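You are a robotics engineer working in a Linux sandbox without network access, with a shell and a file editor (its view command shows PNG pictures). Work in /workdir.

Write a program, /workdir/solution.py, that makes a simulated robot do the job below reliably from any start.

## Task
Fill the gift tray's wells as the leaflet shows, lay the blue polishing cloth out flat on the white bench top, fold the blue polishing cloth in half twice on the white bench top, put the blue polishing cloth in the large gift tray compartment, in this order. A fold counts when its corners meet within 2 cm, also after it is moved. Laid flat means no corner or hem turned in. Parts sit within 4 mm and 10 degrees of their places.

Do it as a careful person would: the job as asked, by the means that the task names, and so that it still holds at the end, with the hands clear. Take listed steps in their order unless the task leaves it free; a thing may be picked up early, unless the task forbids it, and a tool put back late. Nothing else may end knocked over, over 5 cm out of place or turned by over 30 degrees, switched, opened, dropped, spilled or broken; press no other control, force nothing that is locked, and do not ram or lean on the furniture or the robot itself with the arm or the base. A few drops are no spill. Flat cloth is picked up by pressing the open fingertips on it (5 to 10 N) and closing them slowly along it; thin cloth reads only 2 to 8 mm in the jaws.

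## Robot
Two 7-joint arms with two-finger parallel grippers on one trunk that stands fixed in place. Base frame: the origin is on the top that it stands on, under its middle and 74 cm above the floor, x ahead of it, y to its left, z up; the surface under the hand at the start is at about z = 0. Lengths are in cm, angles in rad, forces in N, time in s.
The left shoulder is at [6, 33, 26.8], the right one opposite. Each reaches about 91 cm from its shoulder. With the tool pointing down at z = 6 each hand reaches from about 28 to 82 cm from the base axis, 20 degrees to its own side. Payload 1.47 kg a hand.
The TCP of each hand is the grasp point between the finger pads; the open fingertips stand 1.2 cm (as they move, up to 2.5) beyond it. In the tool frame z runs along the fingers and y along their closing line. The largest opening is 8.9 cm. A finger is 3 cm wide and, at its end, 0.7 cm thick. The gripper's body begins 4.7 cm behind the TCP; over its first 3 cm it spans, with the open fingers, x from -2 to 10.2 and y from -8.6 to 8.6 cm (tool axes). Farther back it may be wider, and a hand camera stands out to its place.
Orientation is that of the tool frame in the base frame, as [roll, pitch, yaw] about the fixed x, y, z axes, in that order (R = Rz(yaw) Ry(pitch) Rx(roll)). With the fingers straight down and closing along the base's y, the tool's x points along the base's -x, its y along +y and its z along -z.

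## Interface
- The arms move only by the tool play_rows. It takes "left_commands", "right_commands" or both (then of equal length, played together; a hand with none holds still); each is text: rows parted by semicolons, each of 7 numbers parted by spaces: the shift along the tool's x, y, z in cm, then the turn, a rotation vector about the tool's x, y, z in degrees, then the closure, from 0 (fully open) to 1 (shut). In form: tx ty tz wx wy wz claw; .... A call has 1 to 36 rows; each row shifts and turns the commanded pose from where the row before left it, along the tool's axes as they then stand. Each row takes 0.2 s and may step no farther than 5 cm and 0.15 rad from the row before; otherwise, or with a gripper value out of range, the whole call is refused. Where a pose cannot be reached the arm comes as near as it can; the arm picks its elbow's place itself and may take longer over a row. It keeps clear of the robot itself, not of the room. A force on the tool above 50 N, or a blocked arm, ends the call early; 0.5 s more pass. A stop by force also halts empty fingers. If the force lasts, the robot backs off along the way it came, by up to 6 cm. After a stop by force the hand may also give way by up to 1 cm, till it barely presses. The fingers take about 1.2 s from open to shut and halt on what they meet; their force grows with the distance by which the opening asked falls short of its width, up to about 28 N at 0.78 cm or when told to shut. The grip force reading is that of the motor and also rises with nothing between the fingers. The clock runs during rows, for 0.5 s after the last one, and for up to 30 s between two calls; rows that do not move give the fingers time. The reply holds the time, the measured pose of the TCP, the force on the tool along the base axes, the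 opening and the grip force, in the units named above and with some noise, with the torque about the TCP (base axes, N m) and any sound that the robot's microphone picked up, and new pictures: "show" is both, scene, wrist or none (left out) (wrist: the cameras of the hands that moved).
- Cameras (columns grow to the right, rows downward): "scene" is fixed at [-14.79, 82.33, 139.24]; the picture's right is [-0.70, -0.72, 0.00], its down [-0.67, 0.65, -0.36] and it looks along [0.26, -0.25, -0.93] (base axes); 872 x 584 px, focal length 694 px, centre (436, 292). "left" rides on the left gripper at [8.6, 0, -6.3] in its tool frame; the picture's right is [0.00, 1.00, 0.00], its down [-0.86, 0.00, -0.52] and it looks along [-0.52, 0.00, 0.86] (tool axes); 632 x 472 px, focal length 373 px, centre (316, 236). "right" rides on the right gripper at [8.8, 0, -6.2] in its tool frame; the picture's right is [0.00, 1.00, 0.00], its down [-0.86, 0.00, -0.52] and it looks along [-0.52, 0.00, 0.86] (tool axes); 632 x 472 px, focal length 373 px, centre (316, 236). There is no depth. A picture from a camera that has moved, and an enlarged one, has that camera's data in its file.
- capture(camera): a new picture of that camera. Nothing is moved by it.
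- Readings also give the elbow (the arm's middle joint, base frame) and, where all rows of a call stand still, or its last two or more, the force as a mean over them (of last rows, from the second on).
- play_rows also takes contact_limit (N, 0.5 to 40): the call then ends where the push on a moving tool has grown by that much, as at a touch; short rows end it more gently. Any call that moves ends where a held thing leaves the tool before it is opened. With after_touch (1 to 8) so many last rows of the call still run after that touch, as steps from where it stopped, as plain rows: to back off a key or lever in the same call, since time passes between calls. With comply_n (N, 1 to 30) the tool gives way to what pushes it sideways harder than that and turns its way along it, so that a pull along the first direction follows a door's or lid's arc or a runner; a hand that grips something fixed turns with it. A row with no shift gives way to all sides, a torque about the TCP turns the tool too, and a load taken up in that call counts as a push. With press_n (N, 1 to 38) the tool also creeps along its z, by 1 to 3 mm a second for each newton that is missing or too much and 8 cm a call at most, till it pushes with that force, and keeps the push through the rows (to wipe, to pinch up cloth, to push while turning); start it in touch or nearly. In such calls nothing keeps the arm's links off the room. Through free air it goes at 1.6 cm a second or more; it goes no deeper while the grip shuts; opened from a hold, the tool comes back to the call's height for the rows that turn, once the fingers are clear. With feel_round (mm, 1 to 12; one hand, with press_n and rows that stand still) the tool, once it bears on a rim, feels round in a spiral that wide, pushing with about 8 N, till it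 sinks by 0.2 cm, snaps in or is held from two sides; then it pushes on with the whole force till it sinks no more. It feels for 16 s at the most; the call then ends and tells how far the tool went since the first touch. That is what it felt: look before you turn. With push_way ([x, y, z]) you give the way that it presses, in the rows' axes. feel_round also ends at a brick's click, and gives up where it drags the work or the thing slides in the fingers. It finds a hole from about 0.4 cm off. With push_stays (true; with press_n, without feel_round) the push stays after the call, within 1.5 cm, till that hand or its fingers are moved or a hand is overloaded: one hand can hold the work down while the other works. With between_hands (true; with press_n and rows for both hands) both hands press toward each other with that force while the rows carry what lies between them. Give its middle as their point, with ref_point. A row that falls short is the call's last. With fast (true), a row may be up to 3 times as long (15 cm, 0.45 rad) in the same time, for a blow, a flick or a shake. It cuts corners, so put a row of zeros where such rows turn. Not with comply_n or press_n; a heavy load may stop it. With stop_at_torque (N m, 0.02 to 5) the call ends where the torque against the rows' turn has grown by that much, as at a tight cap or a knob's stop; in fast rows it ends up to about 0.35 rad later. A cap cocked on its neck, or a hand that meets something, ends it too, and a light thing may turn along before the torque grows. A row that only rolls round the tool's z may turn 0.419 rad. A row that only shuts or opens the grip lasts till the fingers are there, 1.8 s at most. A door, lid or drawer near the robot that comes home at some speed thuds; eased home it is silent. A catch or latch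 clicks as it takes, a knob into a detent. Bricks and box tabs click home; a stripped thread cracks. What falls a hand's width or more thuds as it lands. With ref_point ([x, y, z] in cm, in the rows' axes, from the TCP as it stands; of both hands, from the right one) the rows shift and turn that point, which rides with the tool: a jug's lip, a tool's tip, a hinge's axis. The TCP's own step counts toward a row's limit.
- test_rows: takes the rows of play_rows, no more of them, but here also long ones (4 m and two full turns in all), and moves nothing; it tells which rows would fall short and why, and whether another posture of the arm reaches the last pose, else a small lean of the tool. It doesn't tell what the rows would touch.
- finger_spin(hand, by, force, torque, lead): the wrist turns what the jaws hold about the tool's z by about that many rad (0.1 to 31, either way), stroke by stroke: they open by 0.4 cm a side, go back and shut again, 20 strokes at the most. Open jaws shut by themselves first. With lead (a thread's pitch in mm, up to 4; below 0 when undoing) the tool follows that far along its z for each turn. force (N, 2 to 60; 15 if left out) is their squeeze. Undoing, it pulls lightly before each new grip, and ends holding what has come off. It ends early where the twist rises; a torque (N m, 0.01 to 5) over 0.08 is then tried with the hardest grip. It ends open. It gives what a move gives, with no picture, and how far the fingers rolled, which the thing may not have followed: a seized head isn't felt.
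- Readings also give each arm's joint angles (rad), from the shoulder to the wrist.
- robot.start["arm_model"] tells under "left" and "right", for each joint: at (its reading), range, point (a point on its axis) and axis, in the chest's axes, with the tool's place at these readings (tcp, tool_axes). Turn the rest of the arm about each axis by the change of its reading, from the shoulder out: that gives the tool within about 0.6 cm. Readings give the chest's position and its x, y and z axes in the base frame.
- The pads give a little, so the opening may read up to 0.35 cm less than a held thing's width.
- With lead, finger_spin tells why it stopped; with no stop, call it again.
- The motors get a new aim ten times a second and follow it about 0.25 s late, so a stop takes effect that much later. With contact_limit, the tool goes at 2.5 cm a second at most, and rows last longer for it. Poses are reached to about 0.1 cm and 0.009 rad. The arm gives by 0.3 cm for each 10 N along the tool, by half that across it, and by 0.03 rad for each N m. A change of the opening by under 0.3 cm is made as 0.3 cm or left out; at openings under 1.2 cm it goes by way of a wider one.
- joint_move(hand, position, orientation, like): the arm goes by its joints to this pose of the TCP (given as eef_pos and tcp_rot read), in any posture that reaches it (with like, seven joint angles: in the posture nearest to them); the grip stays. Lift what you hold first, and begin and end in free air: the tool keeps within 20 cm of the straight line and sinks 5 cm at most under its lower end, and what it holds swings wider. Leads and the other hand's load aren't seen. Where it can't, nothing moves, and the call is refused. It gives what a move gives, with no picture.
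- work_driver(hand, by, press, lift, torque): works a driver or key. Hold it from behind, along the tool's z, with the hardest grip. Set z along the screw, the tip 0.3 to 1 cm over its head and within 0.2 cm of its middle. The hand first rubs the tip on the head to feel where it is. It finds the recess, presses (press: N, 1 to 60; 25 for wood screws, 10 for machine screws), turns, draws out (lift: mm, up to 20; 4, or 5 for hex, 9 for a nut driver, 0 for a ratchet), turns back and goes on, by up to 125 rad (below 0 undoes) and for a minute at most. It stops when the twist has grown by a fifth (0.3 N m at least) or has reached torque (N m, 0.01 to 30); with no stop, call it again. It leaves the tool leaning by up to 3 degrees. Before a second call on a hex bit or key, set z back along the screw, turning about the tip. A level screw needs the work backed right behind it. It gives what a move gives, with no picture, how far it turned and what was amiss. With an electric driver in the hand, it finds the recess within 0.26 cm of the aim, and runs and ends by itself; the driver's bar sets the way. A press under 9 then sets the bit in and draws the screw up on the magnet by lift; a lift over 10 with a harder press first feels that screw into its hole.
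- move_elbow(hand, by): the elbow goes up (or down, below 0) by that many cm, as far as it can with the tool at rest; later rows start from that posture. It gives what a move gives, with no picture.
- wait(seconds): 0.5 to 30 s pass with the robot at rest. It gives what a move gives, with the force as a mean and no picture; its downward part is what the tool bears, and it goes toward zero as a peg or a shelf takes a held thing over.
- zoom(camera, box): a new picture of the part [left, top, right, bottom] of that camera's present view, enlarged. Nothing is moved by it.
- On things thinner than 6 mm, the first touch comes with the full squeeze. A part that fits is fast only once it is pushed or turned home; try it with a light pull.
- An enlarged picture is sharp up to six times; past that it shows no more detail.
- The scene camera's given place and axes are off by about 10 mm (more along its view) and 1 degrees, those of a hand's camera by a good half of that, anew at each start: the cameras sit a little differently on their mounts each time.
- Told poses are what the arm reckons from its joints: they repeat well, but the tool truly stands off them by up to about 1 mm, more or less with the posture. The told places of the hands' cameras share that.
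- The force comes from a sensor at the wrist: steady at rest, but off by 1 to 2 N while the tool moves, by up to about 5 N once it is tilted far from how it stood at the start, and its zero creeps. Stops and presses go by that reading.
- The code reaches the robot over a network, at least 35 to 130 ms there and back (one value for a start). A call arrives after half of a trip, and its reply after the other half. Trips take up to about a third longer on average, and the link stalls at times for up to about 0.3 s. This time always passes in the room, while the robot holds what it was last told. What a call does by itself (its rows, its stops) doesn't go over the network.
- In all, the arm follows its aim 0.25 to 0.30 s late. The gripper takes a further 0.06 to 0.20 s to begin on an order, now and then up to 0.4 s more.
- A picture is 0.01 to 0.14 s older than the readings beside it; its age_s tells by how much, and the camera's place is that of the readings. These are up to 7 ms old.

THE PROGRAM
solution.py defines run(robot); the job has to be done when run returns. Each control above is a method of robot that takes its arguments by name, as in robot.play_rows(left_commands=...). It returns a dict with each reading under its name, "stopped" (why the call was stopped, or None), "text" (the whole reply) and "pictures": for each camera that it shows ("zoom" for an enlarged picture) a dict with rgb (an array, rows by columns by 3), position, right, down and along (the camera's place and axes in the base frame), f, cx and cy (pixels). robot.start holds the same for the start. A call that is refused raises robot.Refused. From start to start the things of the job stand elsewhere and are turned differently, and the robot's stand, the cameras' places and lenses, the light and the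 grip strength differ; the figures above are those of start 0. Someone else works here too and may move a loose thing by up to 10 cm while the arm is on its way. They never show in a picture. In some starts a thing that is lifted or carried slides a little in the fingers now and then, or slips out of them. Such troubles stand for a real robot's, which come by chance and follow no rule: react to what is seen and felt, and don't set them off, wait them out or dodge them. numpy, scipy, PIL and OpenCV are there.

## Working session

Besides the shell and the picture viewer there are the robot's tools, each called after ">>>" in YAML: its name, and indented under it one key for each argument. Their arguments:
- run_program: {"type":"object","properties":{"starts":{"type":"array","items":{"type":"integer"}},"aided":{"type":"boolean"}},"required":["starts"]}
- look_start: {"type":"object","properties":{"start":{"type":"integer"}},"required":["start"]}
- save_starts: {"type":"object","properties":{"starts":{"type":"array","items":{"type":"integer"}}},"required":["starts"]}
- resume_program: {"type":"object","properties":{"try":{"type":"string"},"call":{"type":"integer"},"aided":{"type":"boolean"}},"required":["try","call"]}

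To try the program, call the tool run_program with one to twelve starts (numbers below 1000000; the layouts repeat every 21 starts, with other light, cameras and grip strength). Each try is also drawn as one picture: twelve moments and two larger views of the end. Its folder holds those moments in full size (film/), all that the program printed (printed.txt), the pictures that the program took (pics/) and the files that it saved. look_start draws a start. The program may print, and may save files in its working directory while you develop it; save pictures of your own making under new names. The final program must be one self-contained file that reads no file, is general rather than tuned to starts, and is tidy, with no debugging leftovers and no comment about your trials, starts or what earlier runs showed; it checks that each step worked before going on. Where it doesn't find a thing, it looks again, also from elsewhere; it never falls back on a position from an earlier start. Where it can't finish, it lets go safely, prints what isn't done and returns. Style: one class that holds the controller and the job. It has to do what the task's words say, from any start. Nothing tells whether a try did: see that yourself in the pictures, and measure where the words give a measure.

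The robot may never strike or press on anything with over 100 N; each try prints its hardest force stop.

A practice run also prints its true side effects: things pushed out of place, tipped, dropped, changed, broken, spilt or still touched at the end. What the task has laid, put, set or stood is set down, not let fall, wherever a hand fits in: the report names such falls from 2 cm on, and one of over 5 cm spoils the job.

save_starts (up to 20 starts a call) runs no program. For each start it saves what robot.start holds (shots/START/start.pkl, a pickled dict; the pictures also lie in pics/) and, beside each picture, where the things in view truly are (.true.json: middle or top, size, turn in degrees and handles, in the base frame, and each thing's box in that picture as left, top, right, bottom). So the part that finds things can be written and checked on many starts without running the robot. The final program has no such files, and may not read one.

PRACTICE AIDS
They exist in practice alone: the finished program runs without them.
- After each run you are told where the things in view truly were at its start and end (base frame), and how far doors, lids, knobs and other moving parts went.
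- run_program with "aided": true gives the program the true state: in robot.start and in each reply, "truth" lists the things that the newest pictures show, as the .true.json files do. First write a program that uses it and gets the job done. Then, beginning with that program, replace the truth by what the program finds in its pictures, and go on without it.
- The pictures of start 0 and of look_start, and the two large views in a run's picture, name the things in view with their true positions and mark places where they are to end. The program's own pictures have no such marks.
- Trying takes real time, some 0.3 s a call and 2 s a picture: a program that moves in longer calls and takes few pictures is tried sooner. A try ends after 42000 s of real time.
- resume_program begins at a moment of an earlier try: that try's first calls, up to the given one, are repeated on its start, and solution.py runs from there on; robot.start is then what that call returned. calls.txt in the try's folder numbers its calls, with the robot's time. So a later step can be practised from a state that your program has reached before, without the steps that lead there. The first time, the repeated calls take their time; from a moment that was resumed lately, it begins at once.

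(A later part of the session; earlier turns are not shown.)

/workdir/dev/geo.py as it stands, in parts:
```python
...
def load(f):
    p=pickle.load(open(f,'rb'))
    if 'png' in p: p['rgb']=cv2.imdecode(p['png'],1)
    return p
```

```bash
cd /workdir && for s in 72 65 73; do python3 dev/su.py "100_start$s" | sed 's/ LAY /\nLAY /g; s/ OPEN /\nOPEN /g'; done
```

```text
== 72 OPEN
LAY [#250 0.99 m26.8 k1.3 s1.9] FL(0.1,-0.1|c2 0.1,0.1) FR(0.8,0.8|c1 0.8,0.9) U FR(1.1,0.3|c1 1.2,0.2)
LAY [#306 1.01 m28.7 k0.3 s1.9] FL(1.7,0.1|c3 3.2,2.7) 45:1.7 <NR left hand sharpen>_smooth>stroke_out>stroke> FR(-0.0,-0.1|c0 0.0,0.2)
LAY [#352 1.01 m28.8 k0.6 s2.9] 90:1.3 [#363 1.00 m28.5 k0.4 s2.6] FL(0.4,0.0|c2 0.4,0.1) FR(0.1,0.6|c1 0.2,0.7) [#388 1.00 m28.6 k0.3 s2.6] <the right hand fell short of its goal bite>touch_down>travel>move>follow> [#400 1.00 m28.5 k0.6 s2.5] 90:1.0 [#411 1.00 m28.6 k0.1 s2.7] FL(0.4,0.2|c2 0.4,0.1) FR(0.1,0.5|c1 0.2,0.7) [#434 1.00 m28.7 k0.1 s2.9] OPEN
LAY [#505 0.82 m22.8 k2.1 s3.3] 0:5.7 <NR left hand finish_off>smooth_hems>__enter__>hand_at> 0:4.2 0:5.3 0:5.8 [#534 0.98 m28.1 k0.9 s1.9] 0:1.0 [#545 0.99 m28.2 k0.4 s1.9] FL(0.6,1.3|c1 0.7,1.6) U FL(0.6,1.2|c1 0.6,1.6) FR(0.3,0.6|c0 0.3,0.8) [#580 1.00 m28.2 k0.2 s1.9] NL(0.4,-0.1|c2 0.3,0.1) NR(1.1,-0.0|c3 2.5,0.1)
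LAY [#624 0.94 m27.1 k0.8 s1.6] 0:1.3 0:1.2 0:1.2 0:1.9 [#653 0.95 m26.4 k1.5 s1.3] FL(0.3,0.5|c2 0.4,0.8) FR(2.0,1.3|c3 3.2,2.4) -45:2.0 FR(2.0,1.2|c3 3.2,2.6) U FR(0.5,-1.4|c3 1.1,2.0) [#697 0.96 m26.6 k0.9 s1.0]
LAY [#722 1.00 m28.3 k0.1 s2.0] FL(0.3,0.9|c1 1.3,2.0) FR(0.7,1.2|c0 0.9,1.5) [#746 1.00 m28.2 k0.1 s2.0] NL(0.5,0.0|c2 0.4,0.1) NR(1.6,0.3|c3 2.7,0.1)
LAY [#790 0.96 m27.1 k0.8 s1.5] 0:1.1 0:1.0 0:1.1 0:1.5 [#819 0.96 m27.0 k1.0 s1.0] FL(0.5,0.4|c2 0.6,0.7) FR(1.8,1.3|c3 2.8,2.5) -45:1.8 FR(2.0,1.3|c3 3.1,2.6) U FR(1.2,0.5|c3 1.9,2.4) -45:1.3 FR(1.3,0.9|c3 1.9,2.4) U FR(1.3,1.6|c3 1.5,2.2)
LAY [#904 0.97 m27.6 k0.7 s2.0] 0:1.3 [#915 0.99 m27.8 k0.5 s1.9] FL(0.7,1.5|c1 0.8,1.8) U FL(1.1,1.9|c1 1.1,2.0) FR(0.8,0.6|c0 1.2,1.7)
LAY [#971 0.97 m27.2 k0.6 s1.3] 0:1.0 0:1.2 0:1.2 0:1.0 0:1.3 [#1006 0.96 m27.0 k0.8 s1.0] FL(0.2,0.9|c2 0.2,1.1) FR(1.3,1.3|c3 2.0,2.2) U FR(1.0,1.9|c3 1.3,2.4) U FR(0.4,2.2|c3 0.6,2.5) [#1052 0.97 m27.2 k0.9 s0.7]
LAY [#1077 0.98 m27.5 k1.3 s2.3] 0:1.0 [#1090 0.99 m27.6 k0.2 s2.4] FL(0.4,1.0|c1 1.3,1.9) FR(0.6,0.6|c0 1.0,1.5) [#1114 0.99 m27.4 k0.1 s2.3]
LAY [#1139 0.97 m27.4 k0.8 s1.0] 0:1.1 0:1.1 0:1.1 0:1.2 [#1168 0.97 m27.3 k0.9 s1.1] FL(0.4,0.7|c2 0.5,1.0) FR(1.3,1.6|c3 2.0,2.7) U FR(1.3,2.2|c3 1.5,2.5)
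LAY [#1223 0.98 m27.6 k1.0 s2.7] FL(0.8,1.4|c1 1.7,1.3) U FL(0.6,1.2|c1 1.5,1.5) FR(0.8,0.9|c0 1.2,1.7) U FR(0.7,0.7|c0 0.8,1.0) [#1268 0.98 m27.5 k1.5 s2.5] NL(0.2,-0.2|c2 0.3,0.1) NR(1.6,0.0|c3 2.8,0.1)
OPEN <the cloth slipped out of the fingers open_out>lay_by_hem>hang>
OPEN <the cloth slipped out of the fingers pack_cloth>open_out>hang>
OPEN <NR left hand draw_out>bite>touch_down> <NR left hand draw_out>bite>touch_down> <NR left hand draw_out>bite>touch_down>
OPEN [#1449 0.96 m27.3 k0.5 s2.1] 90:1.1 [#1460 0.96 m27.3 k0.3 s2.0] -90:1.2 -90:1.4 [#1478 0.96 m27.4 k0.3 s2.3] FL(1.1,0.5|c3 1.5,1.6) 45:1.2 FL(0.8,-0.7|c3 1.3,1.5) FR(0.1,1.1|c0 0.3,0.1) [#1510 0.97 m27.1 k0.1 s2.3]
LAY [#1534 0.99 m27.8 k0.8 s1.5] FL(0.2,-0.3|c2 0.2,0.1) FR(0.4,1.0|c1 1.7,1.8) [#1559 0.99 m27.8 k0.3 s1.4] NL(0.3,-0.1|c3 0.2,0.1) NR(0.2,0.3|c0 0.7,1.3) [#1582 0.99 m27.6 k0.5 s1.7] FOLD
== 65 OPEN
LAY [#234 0.99 m27.5 k1.1 s1.4] FL(0.5,0.0|c2 0.5,0.1) FR(1.1,0.5|c1 1.1,0.2) -45:1.1 FR(1.1,0.4|c1 1.1,0.2)
LAY [#289 1.01 m28.5 k1.3 s0.9] FL(1.0,0.6|c3 0.9,0.7) 45:1.0 FL(0.9,0.4|c3 0.9,0.7) FR(0.4,-0.1|c0 0.4,0.1)
LAY [#343 1.01 m28.4 k0.3 s1.0] FL(0.3,-0.1|c2 0.3,0.1) FR(0.5,0.5|c1 0.5,0.7) [#368 1.01 m28.4 k0.2 s1.1] NL(1.1,0.6|c3 1.1,0.7)
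LAY [#403 1.01 m28.6 k1.2 s2.4] FL(0.9,0.5|c3 0.9,0.7) 45:0.9 FL(0.9,0.5|c3 0.8,0.7) FR(0.1,-0.2|c0 0.1,0.1) [#436 1.01 m28.5 k1.2 s2.4]
LAY <stopped in row 14 (left hand): the held thing left the tool lay_again>lay_by_hem>
OPEN <the cloth couldn't be pinched pack_cloth>open_out>draw_out> OPEN
LAY [#585 0.97 m27.3 k0.2 s2.7] 0:2.6 [#596 0.98 m27.6 k1.3 s2.3] FL(0.5,0.9|c2 0.5,1.0) FR(0.6,1.2|c1 0.6,1.6) [#619 0.98 m27.3 k1.1 s2.5] NL(2.6,0.5|c3 4.3,0.1)
LAY [#654 0.98 m28.2 k1.7 s3.3] 0:1.5 [#665 0.98 m28.1 k1.6 s3.3] -90:1.6 [#676 0.99 m28.1 k1.2 s3.3] FL(1.8,0.7|c3 3.7,2.8) 45:1.8 FL(2.0,1.5|c3 2.4,2.9) U FL(0.9,-2.0|c3 1.2,2.6) 45:0.9 FL(1.6,2.1|c3 1.1,1.8) U FL(0.3,0.3|c3 0.7,1.1) FR(0.2,0.5|c0 0.2,0.7) [#739 1.00 m28.4 k0.6 s3.3]
LAY [#763 0.98 m26.6 k0.0 s1.9] FL(0.5,0.7|c2 0.4,0.8) FR(1.5,1.0|c1 3.0,2.9) -45:1.5 FR(1.6,2.4|c1 2.0,2.6) U FR(0.7,1.3|c1 0.9,1.6) U FR(1.5,0.8|c1 1.6,0.1)
LAY [#841 0.82 m22.0 k5.3 s4.4] 0:1.0 0:2.5 0:4.5 [#865 0.84 m22.4 k7.1 s4.1] 90:1.5 90:3.4 90:5.0 [#889 0.92 m25.3 k3.2 s3.7] 90:1.1 [#901 0.96 m26.5 k0.7 s3.7] FL(0.7,0.3|c3 0.6,0.5) FR(0.4,0.3|c0 0.4,0.4) [#925 0.96 m26.6 k0.8 s3.5]
LAY [#950 0.98 m27.8 k0.1 s2.9] <NR left hand finish_off>smooth_hems>__enter__>hand_at> [#954 0.98 m28.1 k0.2 s2.8] <NR left hand finish_off>smooth_hems>__enter__>hand_at> [#958 0.97 m27.9 k0.3 s2.9] FL(0.2,0.3|c2 0.1,0.4) FR(2.5,1.4|c1 2.9,2.3) -45:2.4 FR(1.1,1.9|c1 1.0,0.4) U FR(1.2,0.6|c1 1.2,0.6) -45:1.2 FR(0.5,1.3|c1 1.4,0.5) U FR(0.9,0.3|c1 1.3,0.1) -45:0.9 FR(0.3,-11.8|c1 1.3,0.2) [#1040 0.96 m26.5 k0.9 s1.4] <NR right hand lay_again>bite>touch_down> [#1068 0.95 m26.9 k0.6 s2.2] <NR left hand finish_off>smooth_hems>__enter__>hand_at> [#1078 0.84 m17.4 k7.2 s3.0] <NR left hand finish_off>sharpen>__enter__>hand_at> <NR left hand finish_off>sharpen>__enter__>hand_at>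 [#1088 0.84 m17.1 k7.3 s2.7]
OPEN <NR left hand draw_out>bite>touch_down> <NR left hand draw_out>bite>touch_down>
OPEN <NR right hand take_trailing_corner>bite>touch_down>
OPEN <NR right hand open_out>lay_by_hem>lay_edge>stroke>
OPEN [#1211 0.80] 0:1.4 0:2.4 <NR left hand finish_off>smooth_hems>__enter__>hand_at> <NR left hand finish_off>smooth_hems>__enter__>hand_at> <NR left hand finish_off>smooth_hems>__enter__>hand_at> <NR left hand finish_off>sharpen>__enter__>hand_at> <NR left hand finish_off>sharpen>__enter__>hand_at>
LAY [#1253 0.97 m27.3 k0.6 s1.7] 0:1.1 0:1.1 [#1270 0.98 m27.7 k0.3 s1.5] FL(0.9,0.9|c1 0.9,1.4) U FL(0.3,1.1|c1 0.3,1.2) FR(0.3,0.0|c2 0.3,0.2) [#1306 0.98 m27.8 k0.3 s1.7] NL(0.3,0.4|c0 0.2,0.6) NR(1.0,0.0|c3 0.5,0.1) [#1329 0.98 m27.5 k0.2 s1.6] FOLD
== 73 OPEN
LAY <no room to move the cloth lay_again>lay_by_hem>hang>steer> OPEN
LAY [#334 1.01 m28.6 k0.4 s2.0] FL(0.5,-0.2|c2 0.5,0.1) FR(1.9,0.2|c3 2.6,2.0) -45:1.9 FR(0.5,0.1|c3 0.8,1.8) [#367 1.01 m28.6 k0.1 s1.1] NL(1.2,0.6|c1 1.8,1.1)
LAY [#402 1.01 m28.5 k1.5 s1.2] FL(1.0,0.4|c1 1.5,0.1) 45:1.0 FL(1.0,0.3|c1 1.6,0.1) FR(0.4,1.0|c0 0.4,1.1)
LAY [#456 0.91 m24.9 k0.7 s1.0] 0:2.4 0:2.8 0:3.3 0:3.2 0:2.7 [#491 1.02 m28.6 k1.5 s1.2] FL(0.7,-1.1|c2 0.6,0.1) FR(1.0,0.9|c3 1.1,1.1) U FR(0.8,1.0|c3 0.9,1.2) U FR(1.2,0.7|c3 1.7,0.1)
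LAY [#559 1.01 m28.4 k2.6 s1.4] FL(1.2,0.6|c1 1.5,0.1) 45:1.2 FL(0.9,0.3|c1 1.4,0.1) 45:0.9 FL(0.9,0.1|c1 1.5,0.1) FR(0.5,0.6|c0 0.5,0.8) [#602 1.01 m28.1 k2.0 s1.8] NL(0.9,0.9|c2 0.9,1.2)
LAY [#637 1.03 m29.0 k0.9 s1.3] FL(0.3,-0.2|c2 0.2,0.1) FR(0.8,0.7|c3 1.3,0.1) [#661 1.03 m29.0 k0.8 s1.3] NL(1.1,0.4|c1 1.7,1.0)
LAY [#696 1.02 m28.4 k2.0 s1.5] FL(1.0,0.8|c1 1.4,0.1) U FL(0.9,0.5|c1 1.6,0.1) FR(0.4,0.8|c0 0.4,0.8) [#732 1.02 m28.5 k1.8 s1.4] NL(0.3,0.2|c2 0.3,0.5) NR(1.0,0.1|c3 1.6,0.8)
LAY [#776 1.03 m29.2 k1.3 s1.3] FL(0.2,-0.2|c2 0.2,0.1) FR(0.7,0.1|c3 0.6,0.2) [#800 1.03 m29.0 k1.4 s1.2] NL(1.2,0.4|c1 1.7,1.1)
LAY [#835 0.90 m24.8 k1.1 s1.0] 0:2.8 0:2.9 <NR left hand finish_off>smooth_hems>__enter__>hand_at> <NR left hand finish_off>smooth_hems>__enter__>hand_at> 0:3.4 [#859 0.90 m25.5 k0.5 s1.0] FL(0.9,0.4|c1 1.4,0.1) 45:1.0 FL(0.9,0.5|c1 1.3,0.1) FR(0.3,0.5|c0 0.4,0.9) [#893 0.90 m25.4 k0.7 s0.9]
LAY [#914 0.91 m25.4 k1.0 s1.0] 0:2.6 <NR left hand finish_off>smooth_hems>__enter__>hand_at> <NR left hand finish_off>smooth_hems>__enter__>hand_at> 0:3.1 0:3.0 [#937 0.91 m25.4 k0.9 s1.1] FL(1.0,0.6|c1 1.4,0.1) 45:1.0 FL(0.9,-0.1|c1 1.5,0.1) FR(0.4,0.7|c0 0.3,0.8) [#971 0.91 m25.7 k0.8 s0.8]
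OPEN [#1019 1.00 m28.6 k1.5 s1.0] FL(0.5,0.7|c3 0.5,0.9) FR(0.3,-0.0|c0 0.2,0.1) [#1043 1.00 m28.7 k1.6 s1.0] NL(0.3,-0.1|c2 0.3,0.1) NR(0.9,0.5|c1 1.0,1.1) [#1066 1.00 m28.7 k1.6 s1.0] FOLD [#1176 0.28]
```

```bash
cd /workdir && cat dev/fv.py dev/fg.py; ls dev; ls runs | sed 's/_start.*//' | uniq -c | tail -28 | awk '{printf "%s:%s ", $2, $1}'
```

```text
import glob,re,sys,json,numpy as np,pickle
# corner positions (layer order bottom..top) relative to their mean, in packet axes: u = away from the back, v = left of it
for f in sorted(glob.glob(f'/workdir/runs/{sys.argv[1]}/log.txt')):
    L=open(f).read().split('\n'); who=''; rec={}; order=None
    for l in L:
        if l.startswith('#'): who=l
        if l.startswith('SHORT'): order=[int(x) for x in re.findall(r'c(\d)',l)]; order=[order[i] for i in (2,1,0,3)]; rec={}; stow=False
        if l.startswith('CLOTH') and order:
            C=np.array(json.loads(l[6:].split(' open')[0]))[order]
            if 'lay_in_tray' in who: stow=True
            if 'see_folded' in who: rec['tray' if stow else 'bench']=C
    if not rec: continue
    tr=pickle.load(open(sorted(glob.glob(f[:-7]+'c*.pkl'))[-1],'rb'))['job']['tray']
    out=[]
    for k,C in rec.items():
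        a=np.radians(tr[2]) if k=='tray' else 0; d=(C[:,:2]-C[:,:2].mean(0))@np.array([[np.cos(a),-np.sin(a)],[np.sin(a),np.cos(a)]])
        out.append(k+' u '+' '.join('%4.1f'%x for x in d[:,0])+' v '+' '.join('%4.1f'%x for x in d[:,1])+' z '+' '.join('%.1f'%x for x in C[:,2]))
    print(f.split('start')[-1][:-8],''.join('hs'[i%2] for i in order),' | '.join(out))
import glob,re,sys,numpy as np
# gap by stage from fold 2 on
for f in sorted(glob.glob(f'/workdir/runs/{sys.argv[1]}/log.txt'),key=lambda d:int(d.split('start')[-1][:-8])):
    out=[];last=''
    for l in open(f):
        if l.startswith('#'): last=l
        if l.startswith('CLOTH') and re.search('see_folded|fold_across|lay_in_tray',last):
            C=np.array(eval(l[6:l.index('open')])); D=np.linalg.norm(C[:,None]-C,axis=2); E=np.linalg.norm((C[:,None]-C)[...,:2],axis=2)
            tag='see' if 'see_f' in last else 'slip' if 'slip_off' in last else 'pat' if 'pat' in last else 'fold' if 'fold_ac' in last else 'mv'
            if D.max()<20: out.append('%s %.1f/%.1f'%(tag,E.max(),D.max()))
    print(f.split('/')[-2][9:],*out)
ba.py
base.py
bs.py
bw.py
cc.py
cf.py
chk.py
ck.py
cp.py
cr.py
crop.py
cs.py
cv.py
cw.py
cx.py
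dbg.py
e1.py
e10.py
e11.py
e12.py
e13.py
e14.py
e15.py
e16.py
e17.py
e18.py
e19.py
e2.py
e20.py
e21.py
e22.py
e23.py
e24.py
e25.py
e26.py
e27.py
e28.py
e29.py
e3.py
e30.py
e31.py
e32.py
e33.py
e34.py
e35.py
e36.py
e37.py
e38.py
e39.py
e4.py
e40.py
e41.py
e42.py
e43.py
e44.py
e45.py
e5.py
e6.py
e7.py
e8.py
e9.py
ed.py
f1.py
fake.py
fg.py
fp.py
fs.py
fv.py
geo.py
hz.py
o.py
off.py
ps.py
raw.py
reg.py
sh.py
sk.py
slips.py
st.py
state.py
su.py
tp.py
074:1 075:1 076:8 077:8 078:12 079:1 080:1 081:10 082:1 083:1 084:1 085:1 086:1 087:1 088:1 089:1 090:1 091:12 092:1 093:1 094:1 095:1 096:12 097:1 098:1 099:1 100:12 101:12 
```

```bash
cd /workdir && cat > dev/pv.py <<'E'
import glob,re,sys,json,numpy as np,pickle
# pre-fold state of each corner (layer order bottom..top) and where it ends in the tray
for pat in sys.argv[1:]:
  for f in sorted(glob.glob(f'/workdir/runs/{pat}/log.txt')):
    L=open(f).read().split('\n'); who=''; rec={}; order=None; seen={}; lays=0; prev=''
    for l in L:
        if l.startswith('#'):
            who=l
        if '= hang' in l: lays+=1
        if l.startswith('CORNER'):
            w=l.split()
            if len(w)>6: seen[int(w[6][1])]=(float(w[3]),float(w[5]),float(w[8]),float(w[12]))
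        if l.startswith('SHORT'): order=[int(x) for x in re.findall(r'c(\d)',l)]; order=[order[i] for i in (2,1,0,3)]; rec={}; stow=False; S=dict(seen); n=lays
        if l.startswith('CLOTH') and order:
            C=np.array(json.loads(l[6:].split(' open')[0]))[order]
            if 'lay_in_tray' in who: stow=True
            if 'see_folded' in who: rec['tray' if stow else 'bench']=C
    if 'tray' not in rec: continue
    tr=pickle.load(open(max(glob.glob(f[:-7]+'c*.pkl'),key=lambda p:int(p.split('/c')[-1][:-4])),'rb'))['job']['tray']
    C=rec['tray']; a=np.radians(tr[2]); d=(C[:,:2]-C[:,:2].mean(0))@np.array([[np.cos(a),-np.sin(a)],[np.sin(a),np.cos(a)]])
    g=lambda C:np.linalg.norm(C[:,None]-C,axis=2).max()
    print(f.split('/')[-2].replace('start',''),'n%2d'%n,''.join('hs'[i%2] for i in order),' '.join('%4.1f/%3.1f'%S.get(i,(9,9,9,9))[2:] for i in order),'u',' '.join('%4.1f'%x for x in d[:,0]),'v',' '.join('%4.1f'%x for x in d[:,1]),'z',' '.join('%.1f'%x for x in C[:,2]),'G %.1f %.1f'%(g(rec['bench']),g(C)))
E
python3 dev/pv.py '091_*' '096_*' '100_*'
```

```text
091_39 n 4 shsh  9.0/9.0  9.0/9.0  9.0/9.0  9.0/9.0 u  0.1  0.6 -0.6 -0.0 v  0.2  0.3 -0.8  0.4 z 1.1 1.4 0.9 1.6 G 1.9 1.7
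091_40 n 4 shsh  9.0/9.0  9.0/9.0  9.0/9.0  9.0/9.0 u -0.0  1.1 -1.0 -0.0 v  0.3  0.3 -1.1  0.5 z 0.6 1.2 0.8 1.3 G 2.9 2.6
091_41 n 3 hshs  9.0/9.0  9.0/9.0  9.0/9.0  9.0/9.0 u  0.2  0.9  0.9 -2.0 v -0.5 -0.7  0.0  1.2 z 0.7 0.9 1.0 0.6 G 2.2 3.4
091_42 n11 shsh  9.0/9.0  9.0/9.0  9.0/9.0  9.0/9.0 u  0.4  0.7 -1.0 -0.0 v  0.0  0.0 -0.7  0.7 z 1.0 1.2 1.2 1.7 G 2.0 1.8
091_43 n 7 shsh  9.0/9.0  9.0/9.0  9.0/9.0  9.0/9.0 u -0.8  0.2  0.2  0.3 v -0.5  0.0  0.1  0.3 z 0.6 0.6 0.9 1.0 G 0.5 1.4
091_44 n 2 shsh  9.0/9.0  9.0/9.0  9.0/9.0  9.0/9.0 u -1.3  0.7  0.2  0.4 v -0.7  0.7 -0.6  0.6 z 0.6 0.7 1.3 1.3 G 2.3 2.5
091_46 n 4 shsh  9.0/9.0  9.0/9.0  9.0/9.0  9.0/9.0 u -0.8  0.7  0.3 -0.2 v -0.0  0.1 -0.3  0.2 z 0.6 0.7 1.2 1.1 G 2.1 1.4
091_47 n 4 hshs  9.0/9.0  9.0/9.0  9.0/9.0  9.0/9.0 u -1.5 -0.4  1.2  0.6 v  0.1 -0.8  0.8 -0.2 z 0.6 1.0 1.1 1.5 G 2.1 2.9
091_50 n 5 hshs  9.0/9.0  9.0/9.0  9.0/9.0  9.0/9.0 u -0.2  0.1  0.3 -0.2 v  0.3  0.2 -0.1 -0.4 z 0.9 1.3 1.3 1.2 G 1.1 0.8
096_51 n 4 shsh  0.5/0.6  2.0/0.3  0.5/1.8  0.1/0.5 u -1.0  0.1  0.5  0.4 v -0.2 -0.2  0.3  0.0 z 0.6 0.6 1.0 1.7 G 1.4 1.8
096_56 n 8 hshs  0.3/0.1 -0.0/0.3  0.4/0.4  0.2/0.1 u -0.5 -0.2  0.4  0.2 v  0.3  0.3 -0.2 -0.5 z 1.1 1.2 1.2 1.4 G 0.8 1.1
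096_59 n 7 hshs -0.2/0.1  0.4/0.7 -0.1/0.1  0.5/0.5 u -0.5 -0.1  0.6  0.1 v  0.3 -0.2  0.4 -0.5 z 0.6 0.9 1.1 1.4 G 1.7 1.3
096_61 n 8 shsh  0.3/0.7  0.5/1.5  0.2/1.0  0.4/0.8 u -0.2 -8.1  6.3  2.0 v 10.0 -7.1 -12.8 10.0 z 0.6 0.6 0.1 1.2 G 2.8 23.8
100_63 n 3 hshs  0.2/0.1  0.5/0.8 -0.5/1.5  0.2/0.1 u -0.5 -0.9  1.3  0.2 v  0.5  0.5 -0.4 -0.6 z 1.1 1.0 0.6 1.4 G 1.8 2.4
100_64 n 4 shsh  0.7/1.1  0.4/0.5  0.5/0.1  0.2/0.4 u -0.6 -0.3  0.8  0.1 v  0.1  0.2 -0.3 -0.1 z 0.6 0.6 1.7 1.8 G 1.6 1.8
100_65 n21 shsh  0.5/0.1  0.3/0.2  0.3/1.2  0.2/0.6 u -1.4  0.5  1.0 -0.0 v -1.0  0.3  0.6  0.1 z 0.6 0.6 0.7 1.4 G 2.9 2.9
100_66 n 7 hshs  0.5/0.8  0.7/0.1  0.2/0.7 -0.1/0.6 u -0.3 -0.0  0.7 -0.3 v  0.5  0.4 -0.2 -0.6 z 0.6 0.6 0.8 1.8 G 1.9 1.6
100_67 n 4 shsh  0.4/0.1  0.6/1.4  0.1/0.5  0.2/0.1 u -2.5  0.5 -0.3  2.3 v -0.3  0.6  1.0 -1.3 z 0.6 0.6 0.6 0.6 G 5.0 4.9
100_68 n 4 shsh -0.1/0.9  0.1/0.8  0.8/2.3  0.4/0.1 u  0.2  0.3  0.1 -0.7 v -0.9  0.2  0.6  0.1 z 0.6 0.8 0.8 1.2 G 1.6 1.5
100_69 n 3 hshs -0.5/0.8  0.5/1.0  0.5/0.9  0.5/0.1 u -0.1 -0.5  0.9 -0.2 v -0.1  0.4 -0.2 -0.1 z 0.6 0.6 0.6 0.8 G 1.7 1.4
100_70 n11 hshs  0.5/0.9  0.8/0.7  0.2/0.1  0.3/0.6 u -0.3 -0.4  0.4  0.2 v  0.6  0.5 -0.2 -0.9 z 0.6 1.4 1.7 1.8 G 1.5 1.9
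100_71 n 4 shsh  0.3/0.1  0.6/0.7  0.6/0.8  0.4/0.7 u -0.8  0.9 -0.3  0.2 v  0.1 -0.3  0.5 -0.3 z 0.6 0.6 1.2 2.0 G 1.3 1.8
100_72 n22 hshs  0.7/1.3  1.7/1.8  0.2/0.1  0.2/0.1 u -1.5 -1.5  2.1  1.0 v  0.7 -1.1  0.4 -0.0 z 0.6 1.2 0.8 0.9 G 6.1 3.9
100_73 n16 shsh  1.0/1.1  0.2/0.1  0.5/0.9  0.3/0.1 u -1.2  0.4  0.8  0.1 v -0.8  0.5  0.0  0.2 z 0.6 0.6 1.1 1.0 G 2.0 2.2
100_74 n 5 hshs -0.1/0.5  0.3/0.3  0.4/0.3  0.2/0.5 u -0.7  0.2  0.3  0.2 v  0.4 -0.2  0.2 -0.3 z 0.6 0.8 0.9 1.6 G 0.9 1.5
```

```bash
cd /workdir && for s in 096_start51 096_start56 096_start59 096_start61 100_start63 100_start64 100_start66 100_start67 100_start68 100_start69 100_start70 100_start71 100_start74; do python3 dev/su.py "$s" | sed 's/ LAY /\nLAY /g; s/ OPEN /\nOPEN /g; s/FOLD.*/FOLD/; s/\[#[0-9]* /[/g; s/ m[0-9.]* k/ k/g; s/<NR left hand finish_off>smooth_hems>__enter__>hand_at>/<NR>/g'; done
```

```text
== 51
OPEN [0.85 k2.5 s1.4] 0:1.1 <NR> <NR> <NR> [0.86 k2.7 s1.9] -90:1.3 [0.87 k2.5 s1.7] <NEAR SILL 0.35 left __enter__>hand_at>steer> <NEAR SILL 0.10 left ee_corner>along_diagonal>steer> FL(0.5,0.2|c3 0.4,0.4) FR(0.9,0.2|c0 0.8,0.2) -45:0.9 FR(0.9,0.8|c0 2.0,0.3)
LAY [0.95 k0.5 s2.0] 0:1.2 0:1.3 [0.96 k0.6 s1.9] FL(0.1,-0.3|c2 0.0,0.1) FR(0.5,0.1|c1 0.6,0.8) -45:0.5 FR(0.5,0.6|c1 0.5,0.7) [0.96 k0.7 s1.9]
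LAY [0.92 k1.6 s1.1] 0:2.4 0:2.5 0:2.7 0:2.7 [1.01 k0.9 s0.7] FL(0.4,1.4|c3 0.5,1.8) <NR left hand finish_off>sharpen>__enter__>hand_at> [1.01 k1.0 s0.6] NL(0.2,0.3|c2 0.1,0.5) NR(0.4,0.4|c1 0.5,0.6) [1.01 k1.0 s0.6] FOLD
== 56
OPEN FL(0.1,-25.3|c3 -2.9,0.1) FR(-0.7,-3.5|c0 -2.5,0.8) [0.56] <NR left hand lay_again>bite>touch_down> <NR left hand finish_off>sharpen>__enter__>hand_at> <NR left hand finish_off>sharpen>__enter__>hand_at>
OPEN <NR left hand draw_out>bite>touch_down>
OPEN <NR right hand take_trailing_corner>bite>touch_down> FL(1.0,1.4|c3 4.5,0.1) U <stopped in row 15 (left hand): the held thing left the tool _unc>uncurl>along_di> FR(0.4,1.3|c3 4.4,0.1) <the right hand fell short of its goal bite>touch_down>travel>move>follow> FL(3.2,1.1|c3 6.4,0.1) 45:3.2 FL(0.9,-3.9|c3 6.3,0.1) 45:0.9 FL(0.9,0.0|c3 6.4,0.1) FR(0.4,0.7|c3 4.0,0.1)
OPEN [0.87 k3.7 s2.8] 0:3.1 0:5.2 0:4.2 [0.97 k0.9 s1.8] 0:1.3 [0.97 k0.9 s1.6] -90:1.7 <NR left hand smooth_hems>_smooth>stroke_out>stroke> [0.97 k1.3 s1.7] FL(0.7,1.1|c0 0.7,1.3) U FL(0.5,0.7|c0 0.5,0.8) 45:0.5 FL(0.3,0.1|c0 0.3,0.4) FR(1.0,0.3|c3 1.1,0.6) -45:1.0 FR(1.0,0.4|c3 1.1,0.6)
LAY [0.99 k1.7 s1.8] FL(0.3,0.6|c1 0.2,0.9) FR(0.3,0.8|c2 0.5,1.0) [0.99 k1.7 s2.0]
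LAY [1.00 k0.8 s0.9] FL(0.4,0.4|c0 0.3,0.5) FR(0.8,1.1|c3 0.9,1.4) U FR(0.1,0.1|c3 -0.0,0.2) [1.00 k0.9 s1.4] NL(0.3,-0.0|c1 0.3,0.1) <NR left hand <genexpr>>lies_low>__enter__>hand_at>
LAY [1.00 k1.2 s1.2] FL(0.9,0.8|c1 1.1,1.2) U FL(0.4,1.6|c1 0.3,1.8) FR(0.4,0.7|c2 0.4,0.9) [1.00 k1.2 s1.3]
LAY [0.99 k0.5 s1.4] FL(0.5,0.3|c0 0.4,0.4) 45:0.5 FL(0.4,0.3|c0 0.4,0.4) FR(0.7,1.0|c3 0.8,1.3) U FR(0.1,0.0|c3 -0.0,0.3) [0.99 k0.1 s1.4] NL(0.3,0.1|c1 0.2,0.1) NR(0.4,0.0|c2 0.3,0.1) [0.98 k0.2 s1.4] FOLD
== 59
OPEN [0.91 k0.9 s2.0] 0:1.7 0:5.7 [0.96 k1.0 s0.8] FL(1.1,0.4|c3 1.0,0.4) 45:1.1 FL(1.0,0.1|c3 1.0,0.3) FR(0.1,3.0|c0 0.4,2.9)
LAY [0.96 k2.3 s1.5] FL(0.0,-0.0|c2 -0.1,0.1) FR(0.9,1.1|c1 1.0,1.4) U FR(0.2,0.6|c1 0.1,0.7) [0.96 k2.4 s1.5]
LAY [0.99 k1.5 s1.6] FL(0.3,0.5|c3 0.3,0.7) FR(-0.2,0.3|c0 -0.2,0.5) [0.99 k1.7 s1.5] NL(0.0,0.5|c2 -0.0,0.7) NR(1.1,0.4|c1 2.5,0.1)
LAY [0.98 k1.9 s1.2] FL(0.1,-0.2|c2 -0.1,0.1) FR(1.0,1.7|c1 1.0,1.9) U FR(0.2,0.3|c1 0.2,0.6) [0.98 k2.0 s1.1]
LAY [0.99 k1.0 s1.3] FL(0.5,0.6|c3 0.4,0.7) 45:0.5 FL(0.4,0.6|c3 0.4,0.8) FR(-0.1,0.1|c0 -0.1,0.6) [0.99 k0.5 s1.5] NL(0.0,0.7|c2 0.0,0.8) NR(1.0,0.3|c1 2.4,0.1)
LAY [1.01 k0.7 s0.7] FL(-0.0,-0.3|c2 -0.1,0.1) FR(1.1,1.4|c1 1.1,1.7) U FR(0.4,-0.4|c1 0.4,0.7) [1.02 k0.5 s0.6] NL(0.5,0.5|c3 0.5,0.5) NR(-0.1,0.1|c0 -0.2,0.1) [1.02 k0.4 s0.7] FOLD
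== 61
OPEN <the cloth slipped out of the fingers pack_cloth>open_out>hang>
OPEN <NR right hand take_trailing_corner>bite>touch_down>
OPEN <the cloth slipped out of the fingers pack_cloth>open_out>hang>
OPEN <NR left hand draw_out>bite>touch_down> <NR left hand draw_out>bite>touch_down>
OPEN FL(2.0,0.7|c1 2.2,1.5) 45:2.0 FL(1.6,1.0|c1 1.7,1.2) 45:1.6 FL(1.6,1.0|c1 1.6,1.3) FR(0.7,-0.9|c2 2.5,0.1) -45:0.6 FR(1.0,-9.4|c2 2.9,0.2)
LAY [0.96 k0.4 s1.8] FL(0.4,0.0|c0 0.4,0.1) FR(0.4,0.3|c3 0.3,0.2) [0.96 k0.4 s1.7]
LAY [0.97 k2.6 s0.8] 0:1.3 [0.99 k3.0 s1.0] FL(0.5,1.3|c1 0.4,1.4) U FL(0.2,0.3|c1 0.2,0.4) FR(0.5,1.1|c2 0.5,1.4) U FR(0.6,1.1|c2 0.5,1.5) [1.00 k2.2 s0.8]
LAY [1.01 k0.0 s1.0] FL(0.4,-0.1|c0 0.4,0.1) FR(0.4,0.1|c3 0.3,0.2) [1.01 k0.1 s1.0] NL(0.2,0.0|c1 0.1,0.1) <NR left hand <genexpr>>lies_low>__enter__>hand_at>
LAY [1.01 k1.3 s0.6] FL(0.7,1.0|c1 0.7,1.2) U FL(0.2,0.8|c1 0.2,1.0) <the left hand fell short of its goal sharpen>__enter__>hand_at>steer>follow> [1.01 k1.2 s0.8] NL(0.3,0.5|c0 0.4,0.8) NR(0.4,0.6|c3 0.3,0.7) [1.01 k1.3 s0.7] FOLD
== 63
OPEN [0.83 k1.2 s3.6] 0:1.1 0:2.1 <NR> <NR> 0:4.3 [0.94 k2.0 s2.6] 90:1.1 90:1.1 90:1.2 [0.95 k1.7 s1.3] 90:1.1 [0.95 k1.7 s1.3] -90:1.2 [0.95 k1.3 s1.5] FL(0.2,-0.0|c1 0.2,0.1) FR(-0.3,0.8|c0 -0.3,1.0) [0.95 k1.7 s1.5]
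LAY [1.01 k1.1 s0.5] FL(-0.0,1.4|c2 -0.5,1.5) FR(0.5,0.5|c3 0.5,0.8) [1.01 k1.0 s0.6] NL(0.2,-0.0|c1 0.2,0.1) NR(0.2,0.0|c0 0.2,0.1) [1.01 k0.8 s0.5] FOLD
== 64 OPEN
LAY [1.01 k0.2 s0.9] FL(0.2,-0.1|c2 0.1,0.1) FR(0.5,-0.1|c1 0.4,0.1) [1.01 k0.2 s0.8] NL(0.6,0.9|c3 0.6,1.1)
LAY [1.01 k0.0 s0.7] FL(0.5,-0.2|c3 0.5,0.1) FR(0.5,0.3|c0 0.4,0.5) [1.01 k0.1 s0.7] NL(0.3,0.3|c2 0.2,0.4) NR(0.6,0.9|c1 0.7,1.1) [1.01 k0.1 s0.7] FOLD
== 66
OPEN [0.82 k2.5 s2.3] <NR> 0:1.6 [0.82 k2.6 s2.3] -90:2.0 -90:3.3 -90:4.7 [0.82 k3.2 s2.3] FL(1.0,1.9|c3 0.8,2.0) U FL(0.2,0.0|c3 0.1,0.6) FR(0.2,1.2|c0 2.2,1.9) [0.84 k2.4 s2.2]
LAY [1.01 k1.3 s1.2] FL(0.3,0.6|c2 0.2,0.8) FR(1.1,0.3|c1 1.8,0.1) -45:1.1 FR(1.1,0.4|c1 1.8,0.1)
LAY [1.01 k0.9 s1.2] FL(0.3,1.4|c3 0.1,1.5) FR(0.7,-0.0|c0 0.6,0.1) [1.02 k1.1 s1.1] NL(0.3,0.1|c2 0.3,0.1) NR(1.2,0.4|c1 2.1,1.0)
LAY [1.01 k0.0 s1.3] FL(0.4,0.6|c2 0.3,0.8) FR(1.4,0.4|c1 1.9,0.1) -45:1.4 FR(-0.5,-28.9|c1 1.8,1.3) [0.98 k1.6 s1.2]
LAY [1.02 k1.4 s1.0] FL(0.5,0.8|c3 0.4,0.8) FR(0.5,-0.1|c0 0.4,0.1) [1.02 k1.5 s0.9] NL(0.2,-0.1|c2 0.2,0.1) NR(0.9,0.7|c1 1.8,1.1)
LAY [1.03 k1.1 s0.9] FL(0.3,0.7|c2 0.2,0.7) FR(0.9,0.0|c1 0.8,0.1) -45:0.9 FR(0.8,0.0|c1 0.7,0.1) [1.03 k1.1 s0.6] NL(0.1,0.4|c3 -0.1,0.6) NR(0.5,0.6|c0 0.5,0.8) [1.03 k1.0 s0.5] FOLD
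== 67 OPEN
LAY [0.98 k0.2 s1.9] 0:2.6 [0.99 k0.0 s1.8] FL(0.2,0.0|c2 0.0,0.6) FR(0.7,1.4|c3 0.7,1.8) U FR(2.0,0.8|c3 2.1,2.7)
LAY [1.01 k1.9 s1.4] FL(1.2,0.7|c1 1.4,1.6) 45:1.2 FL(1.2,1.1|c1 1.3,1.7) U FL(0.3,0.2|c1 0.1,0.5) FR(0.5,1.1|c0 0.6,1.4) [1.00 k2.1 s1.4] NL(0.3,-0.3|c2 0.2,0.1) NR(0.1,0.7|c3 0.4,0.1) [1.00 k1.9 s1.4] FOLD
== 68 OPEN
LAY [1.00 k1.6 s0.9] FL(0.4,0.5|c2 0.6,0.7) FR(0.4,-0.0|c1 0.3,0.1) [1.00 k1.4 s0.8] NL(0.8,-0.0|c3 0.8,0.1)
LAY [1.00 k1.0 s1.6] FL(1.8,0.9|c3 2.8,1.1) 45:1.8 FL(1.8,1.0|c3 2.6,2.1) U FL(0.9,0.6|c3 1.2,2.1) 45:0.9 FL(0.8,1.2|c3 1.6,1.9) U FL(0.4,1.7|c3 0.8,2.3) FR(0.3,0.8|c0 0.1,0.8) [1.01 k0.6 s0.8] NL(0.4,0.0|c2 0.4,0.1) NR(0.1,0.6|c1 -0.1,0.9) [1.01 k0.6 s0.8] FOLD
== 69 OPEN
LAY [0.98 k0.3 s1.4] -90:1.3 [1.00 k0.6 s0.9] FL(0.6,0.8|c2 0.5,0.9) FR(0.8,1.1|c3 0.9,1.4) U FR(0.4,0.8|c3 0.5,1.0) [1.00 k0.7 s0.8] NL(0.6,-0.1|c1 0.5,0.1) NR(-0.3,0.8|c0 -0.5,0.8) [1.00 k1.0 s1.0] FOLD
== 70 <heard: thud>
OPEN <stopped in row 4 (right hand): the held thing left the tool open_out>hang>steer>> OPEN
LAY [0.91 k0.7 s3.1] <NR> 0:2.8 0:7.2 [0.96 k0.5 s1.1] FL(1.3,1.6|c2 2.8,1.8) U FL(2.0,0.4|c2 2.7,1.3) FR(0.6,0.7|c3 0.4,0.7)
LAY [1.00 k0.7 s2.3] 90:1.2 [1.01 k0.6 s1.6] FL(0.8,1.0|c1 0.8,1.4) U FL(1.2,1.9|c1 1.1,2.1) FR(0.3,0.5|c0 0.2,0.7)
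LAY [1.00 k1.2 s1.9] FL(0.0,1.4|c2 -0.0,1.6) FR(0.4,0.5|c3 0.4,0.7) [1.00 k1.4 s1.9] NL(1.4,0.4|c1 2.2,0.1)
LAY [1.02 k0.0 s1.0] FL(1.0,0.6|c1 1.3,1.4) 45:1.0 FL(0.9,0.6|c1 1.3,1.1) 45:0.9 FL(0.9,-18.3|c1 2.6,3.9) FR(-0.3,-4.1|c0 -0.2,1.5) [0.76]
OPEN <NR left hand draw_out>bite>touch_down> <NR left hand draw_out>bite>touch_down>
OPEN [0.85 k0.4 s2.6] 0:2.1 0:4.1 0:5.5 [0.86 k6.1 s2.9] <NR> <NR> 0:1.6 [0.87 k6.5 s3.1] -90:2.4 -90:1.1 [0.86 k6.4 s2.9] FL(1.1,0.9|c3 1.1,1.1) U FL(1.4,0.6|c3 2.1,0.1) <NR left hand finish_off>sharpen>__enter__>hand_at>
LAY [1.00 k0.2 s1.1] FL(0.2,-0.4|c2 0.2,0.1) FR(1.1,0.7|c1 1.1,1.2) -45:1.1 FR(0.8,0.9|c1 1.3,1.2) U FR(1.0,0.7|c1 1.0,1.0)
LAY [1.01 k1.6 s1.1] FL(0.5,0.4|c3 0.5,0.6) FR(0.3,-0.1|c0 0.1,0.1) [1.01 k1.3 s1.2] NL(0.3,0.4|c2 0.2,0.6) NR(1.1,0.5|c1 1.9,0.1)
LAY [1.02 k0.2 s1.1] FL(0.3,-0.1|c2 0.2,0.1) FR(0.9,0.5|c1 0.8,0.8) -45:0.9 FR(0.8,-0.3|c1 0.8,0.7) [1.01 k0.8 s1.0] NL(0.4,0.4|c3 0.3,0.6) NR(0.4,0.5|c0 0.5,0.9) [1.01 k1.0 s1.0] FOLD
== 71 OPEN
LAY [0.99 k0.9 s0.9] FL(0.5,0.1|c2 0.5,0.1) FR(0.5,0.9|c1 0.5,0.9) [0.99 k1.0 s0.9] NL(1.1,0.7|c3 1.1,1.0)
LAY [0.99 k0.3 s0.9] FL(0.5,0.5|c3 0.6,0.8) FR(0.9,0.7|c0 1.8,1.8) -45:0.9 FR(0.9,1.3|c0 1.1,1.5) U FR(0.7,0.6|c0 0.6,0.7) [0.99 k0.8 s0.9] NL(0.4,0.6|c2 0.4,0.7) NR(0.3,-0.1|c1 0.3,0.1) [0.99 k0.9 s1.0] FOLD
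== 74
OPEN <the cloth slipped out of the fingers pack_cloth>open_out>hang>
OPEN <NR left hand draw_out>bite>touch_down> <NR left hand draw_out>bite>touch_down>
OPEN <stopped in row 7 (left hand): the held thing left the tool lay_by_hem>hang>steer> <NR left hand lay_again>bite>touch_down>
OPEN [0.92 k3.9 s1.9] 0:2.3 0:5.5 [1.00 k0.8 s1.2] FL(0.8,1.3|c2 0.8,1.4) U FL(2.1,1.7|c2 2.2,2.6) FR(1.3,0.7|c1 1.6,1.5) -45:1.3 FR(0.6,1.1|c1 0.7,1.2)
LAY [1.00 k0.8 s0.9] FL(0.3,-0.1|c3 0.3,0.3) FR(-0.1,-0.1|c0 -0.2,0.2) [1.00 k0.7 s0.8] NL(0.2,-0.1|c2 0.1,0.1) NR(0.8,-0.0|c1 0.7,0.1)
LAY [1.00 k0.6 s1.0] FL(0.3,-0.1|c2 0.4,0.3) FR(1.3,1.7|c1 1.2,1.7) U FR(0.3,0.0|c1 0.3,0.3) [1.01 k0.7 s1.2] NL(0.3,0.4|c3 0.2,0.5) NR(0.0,0.5|c0 -0.1,0.5) [1.01 k0.9 s1.2] FOLD
```

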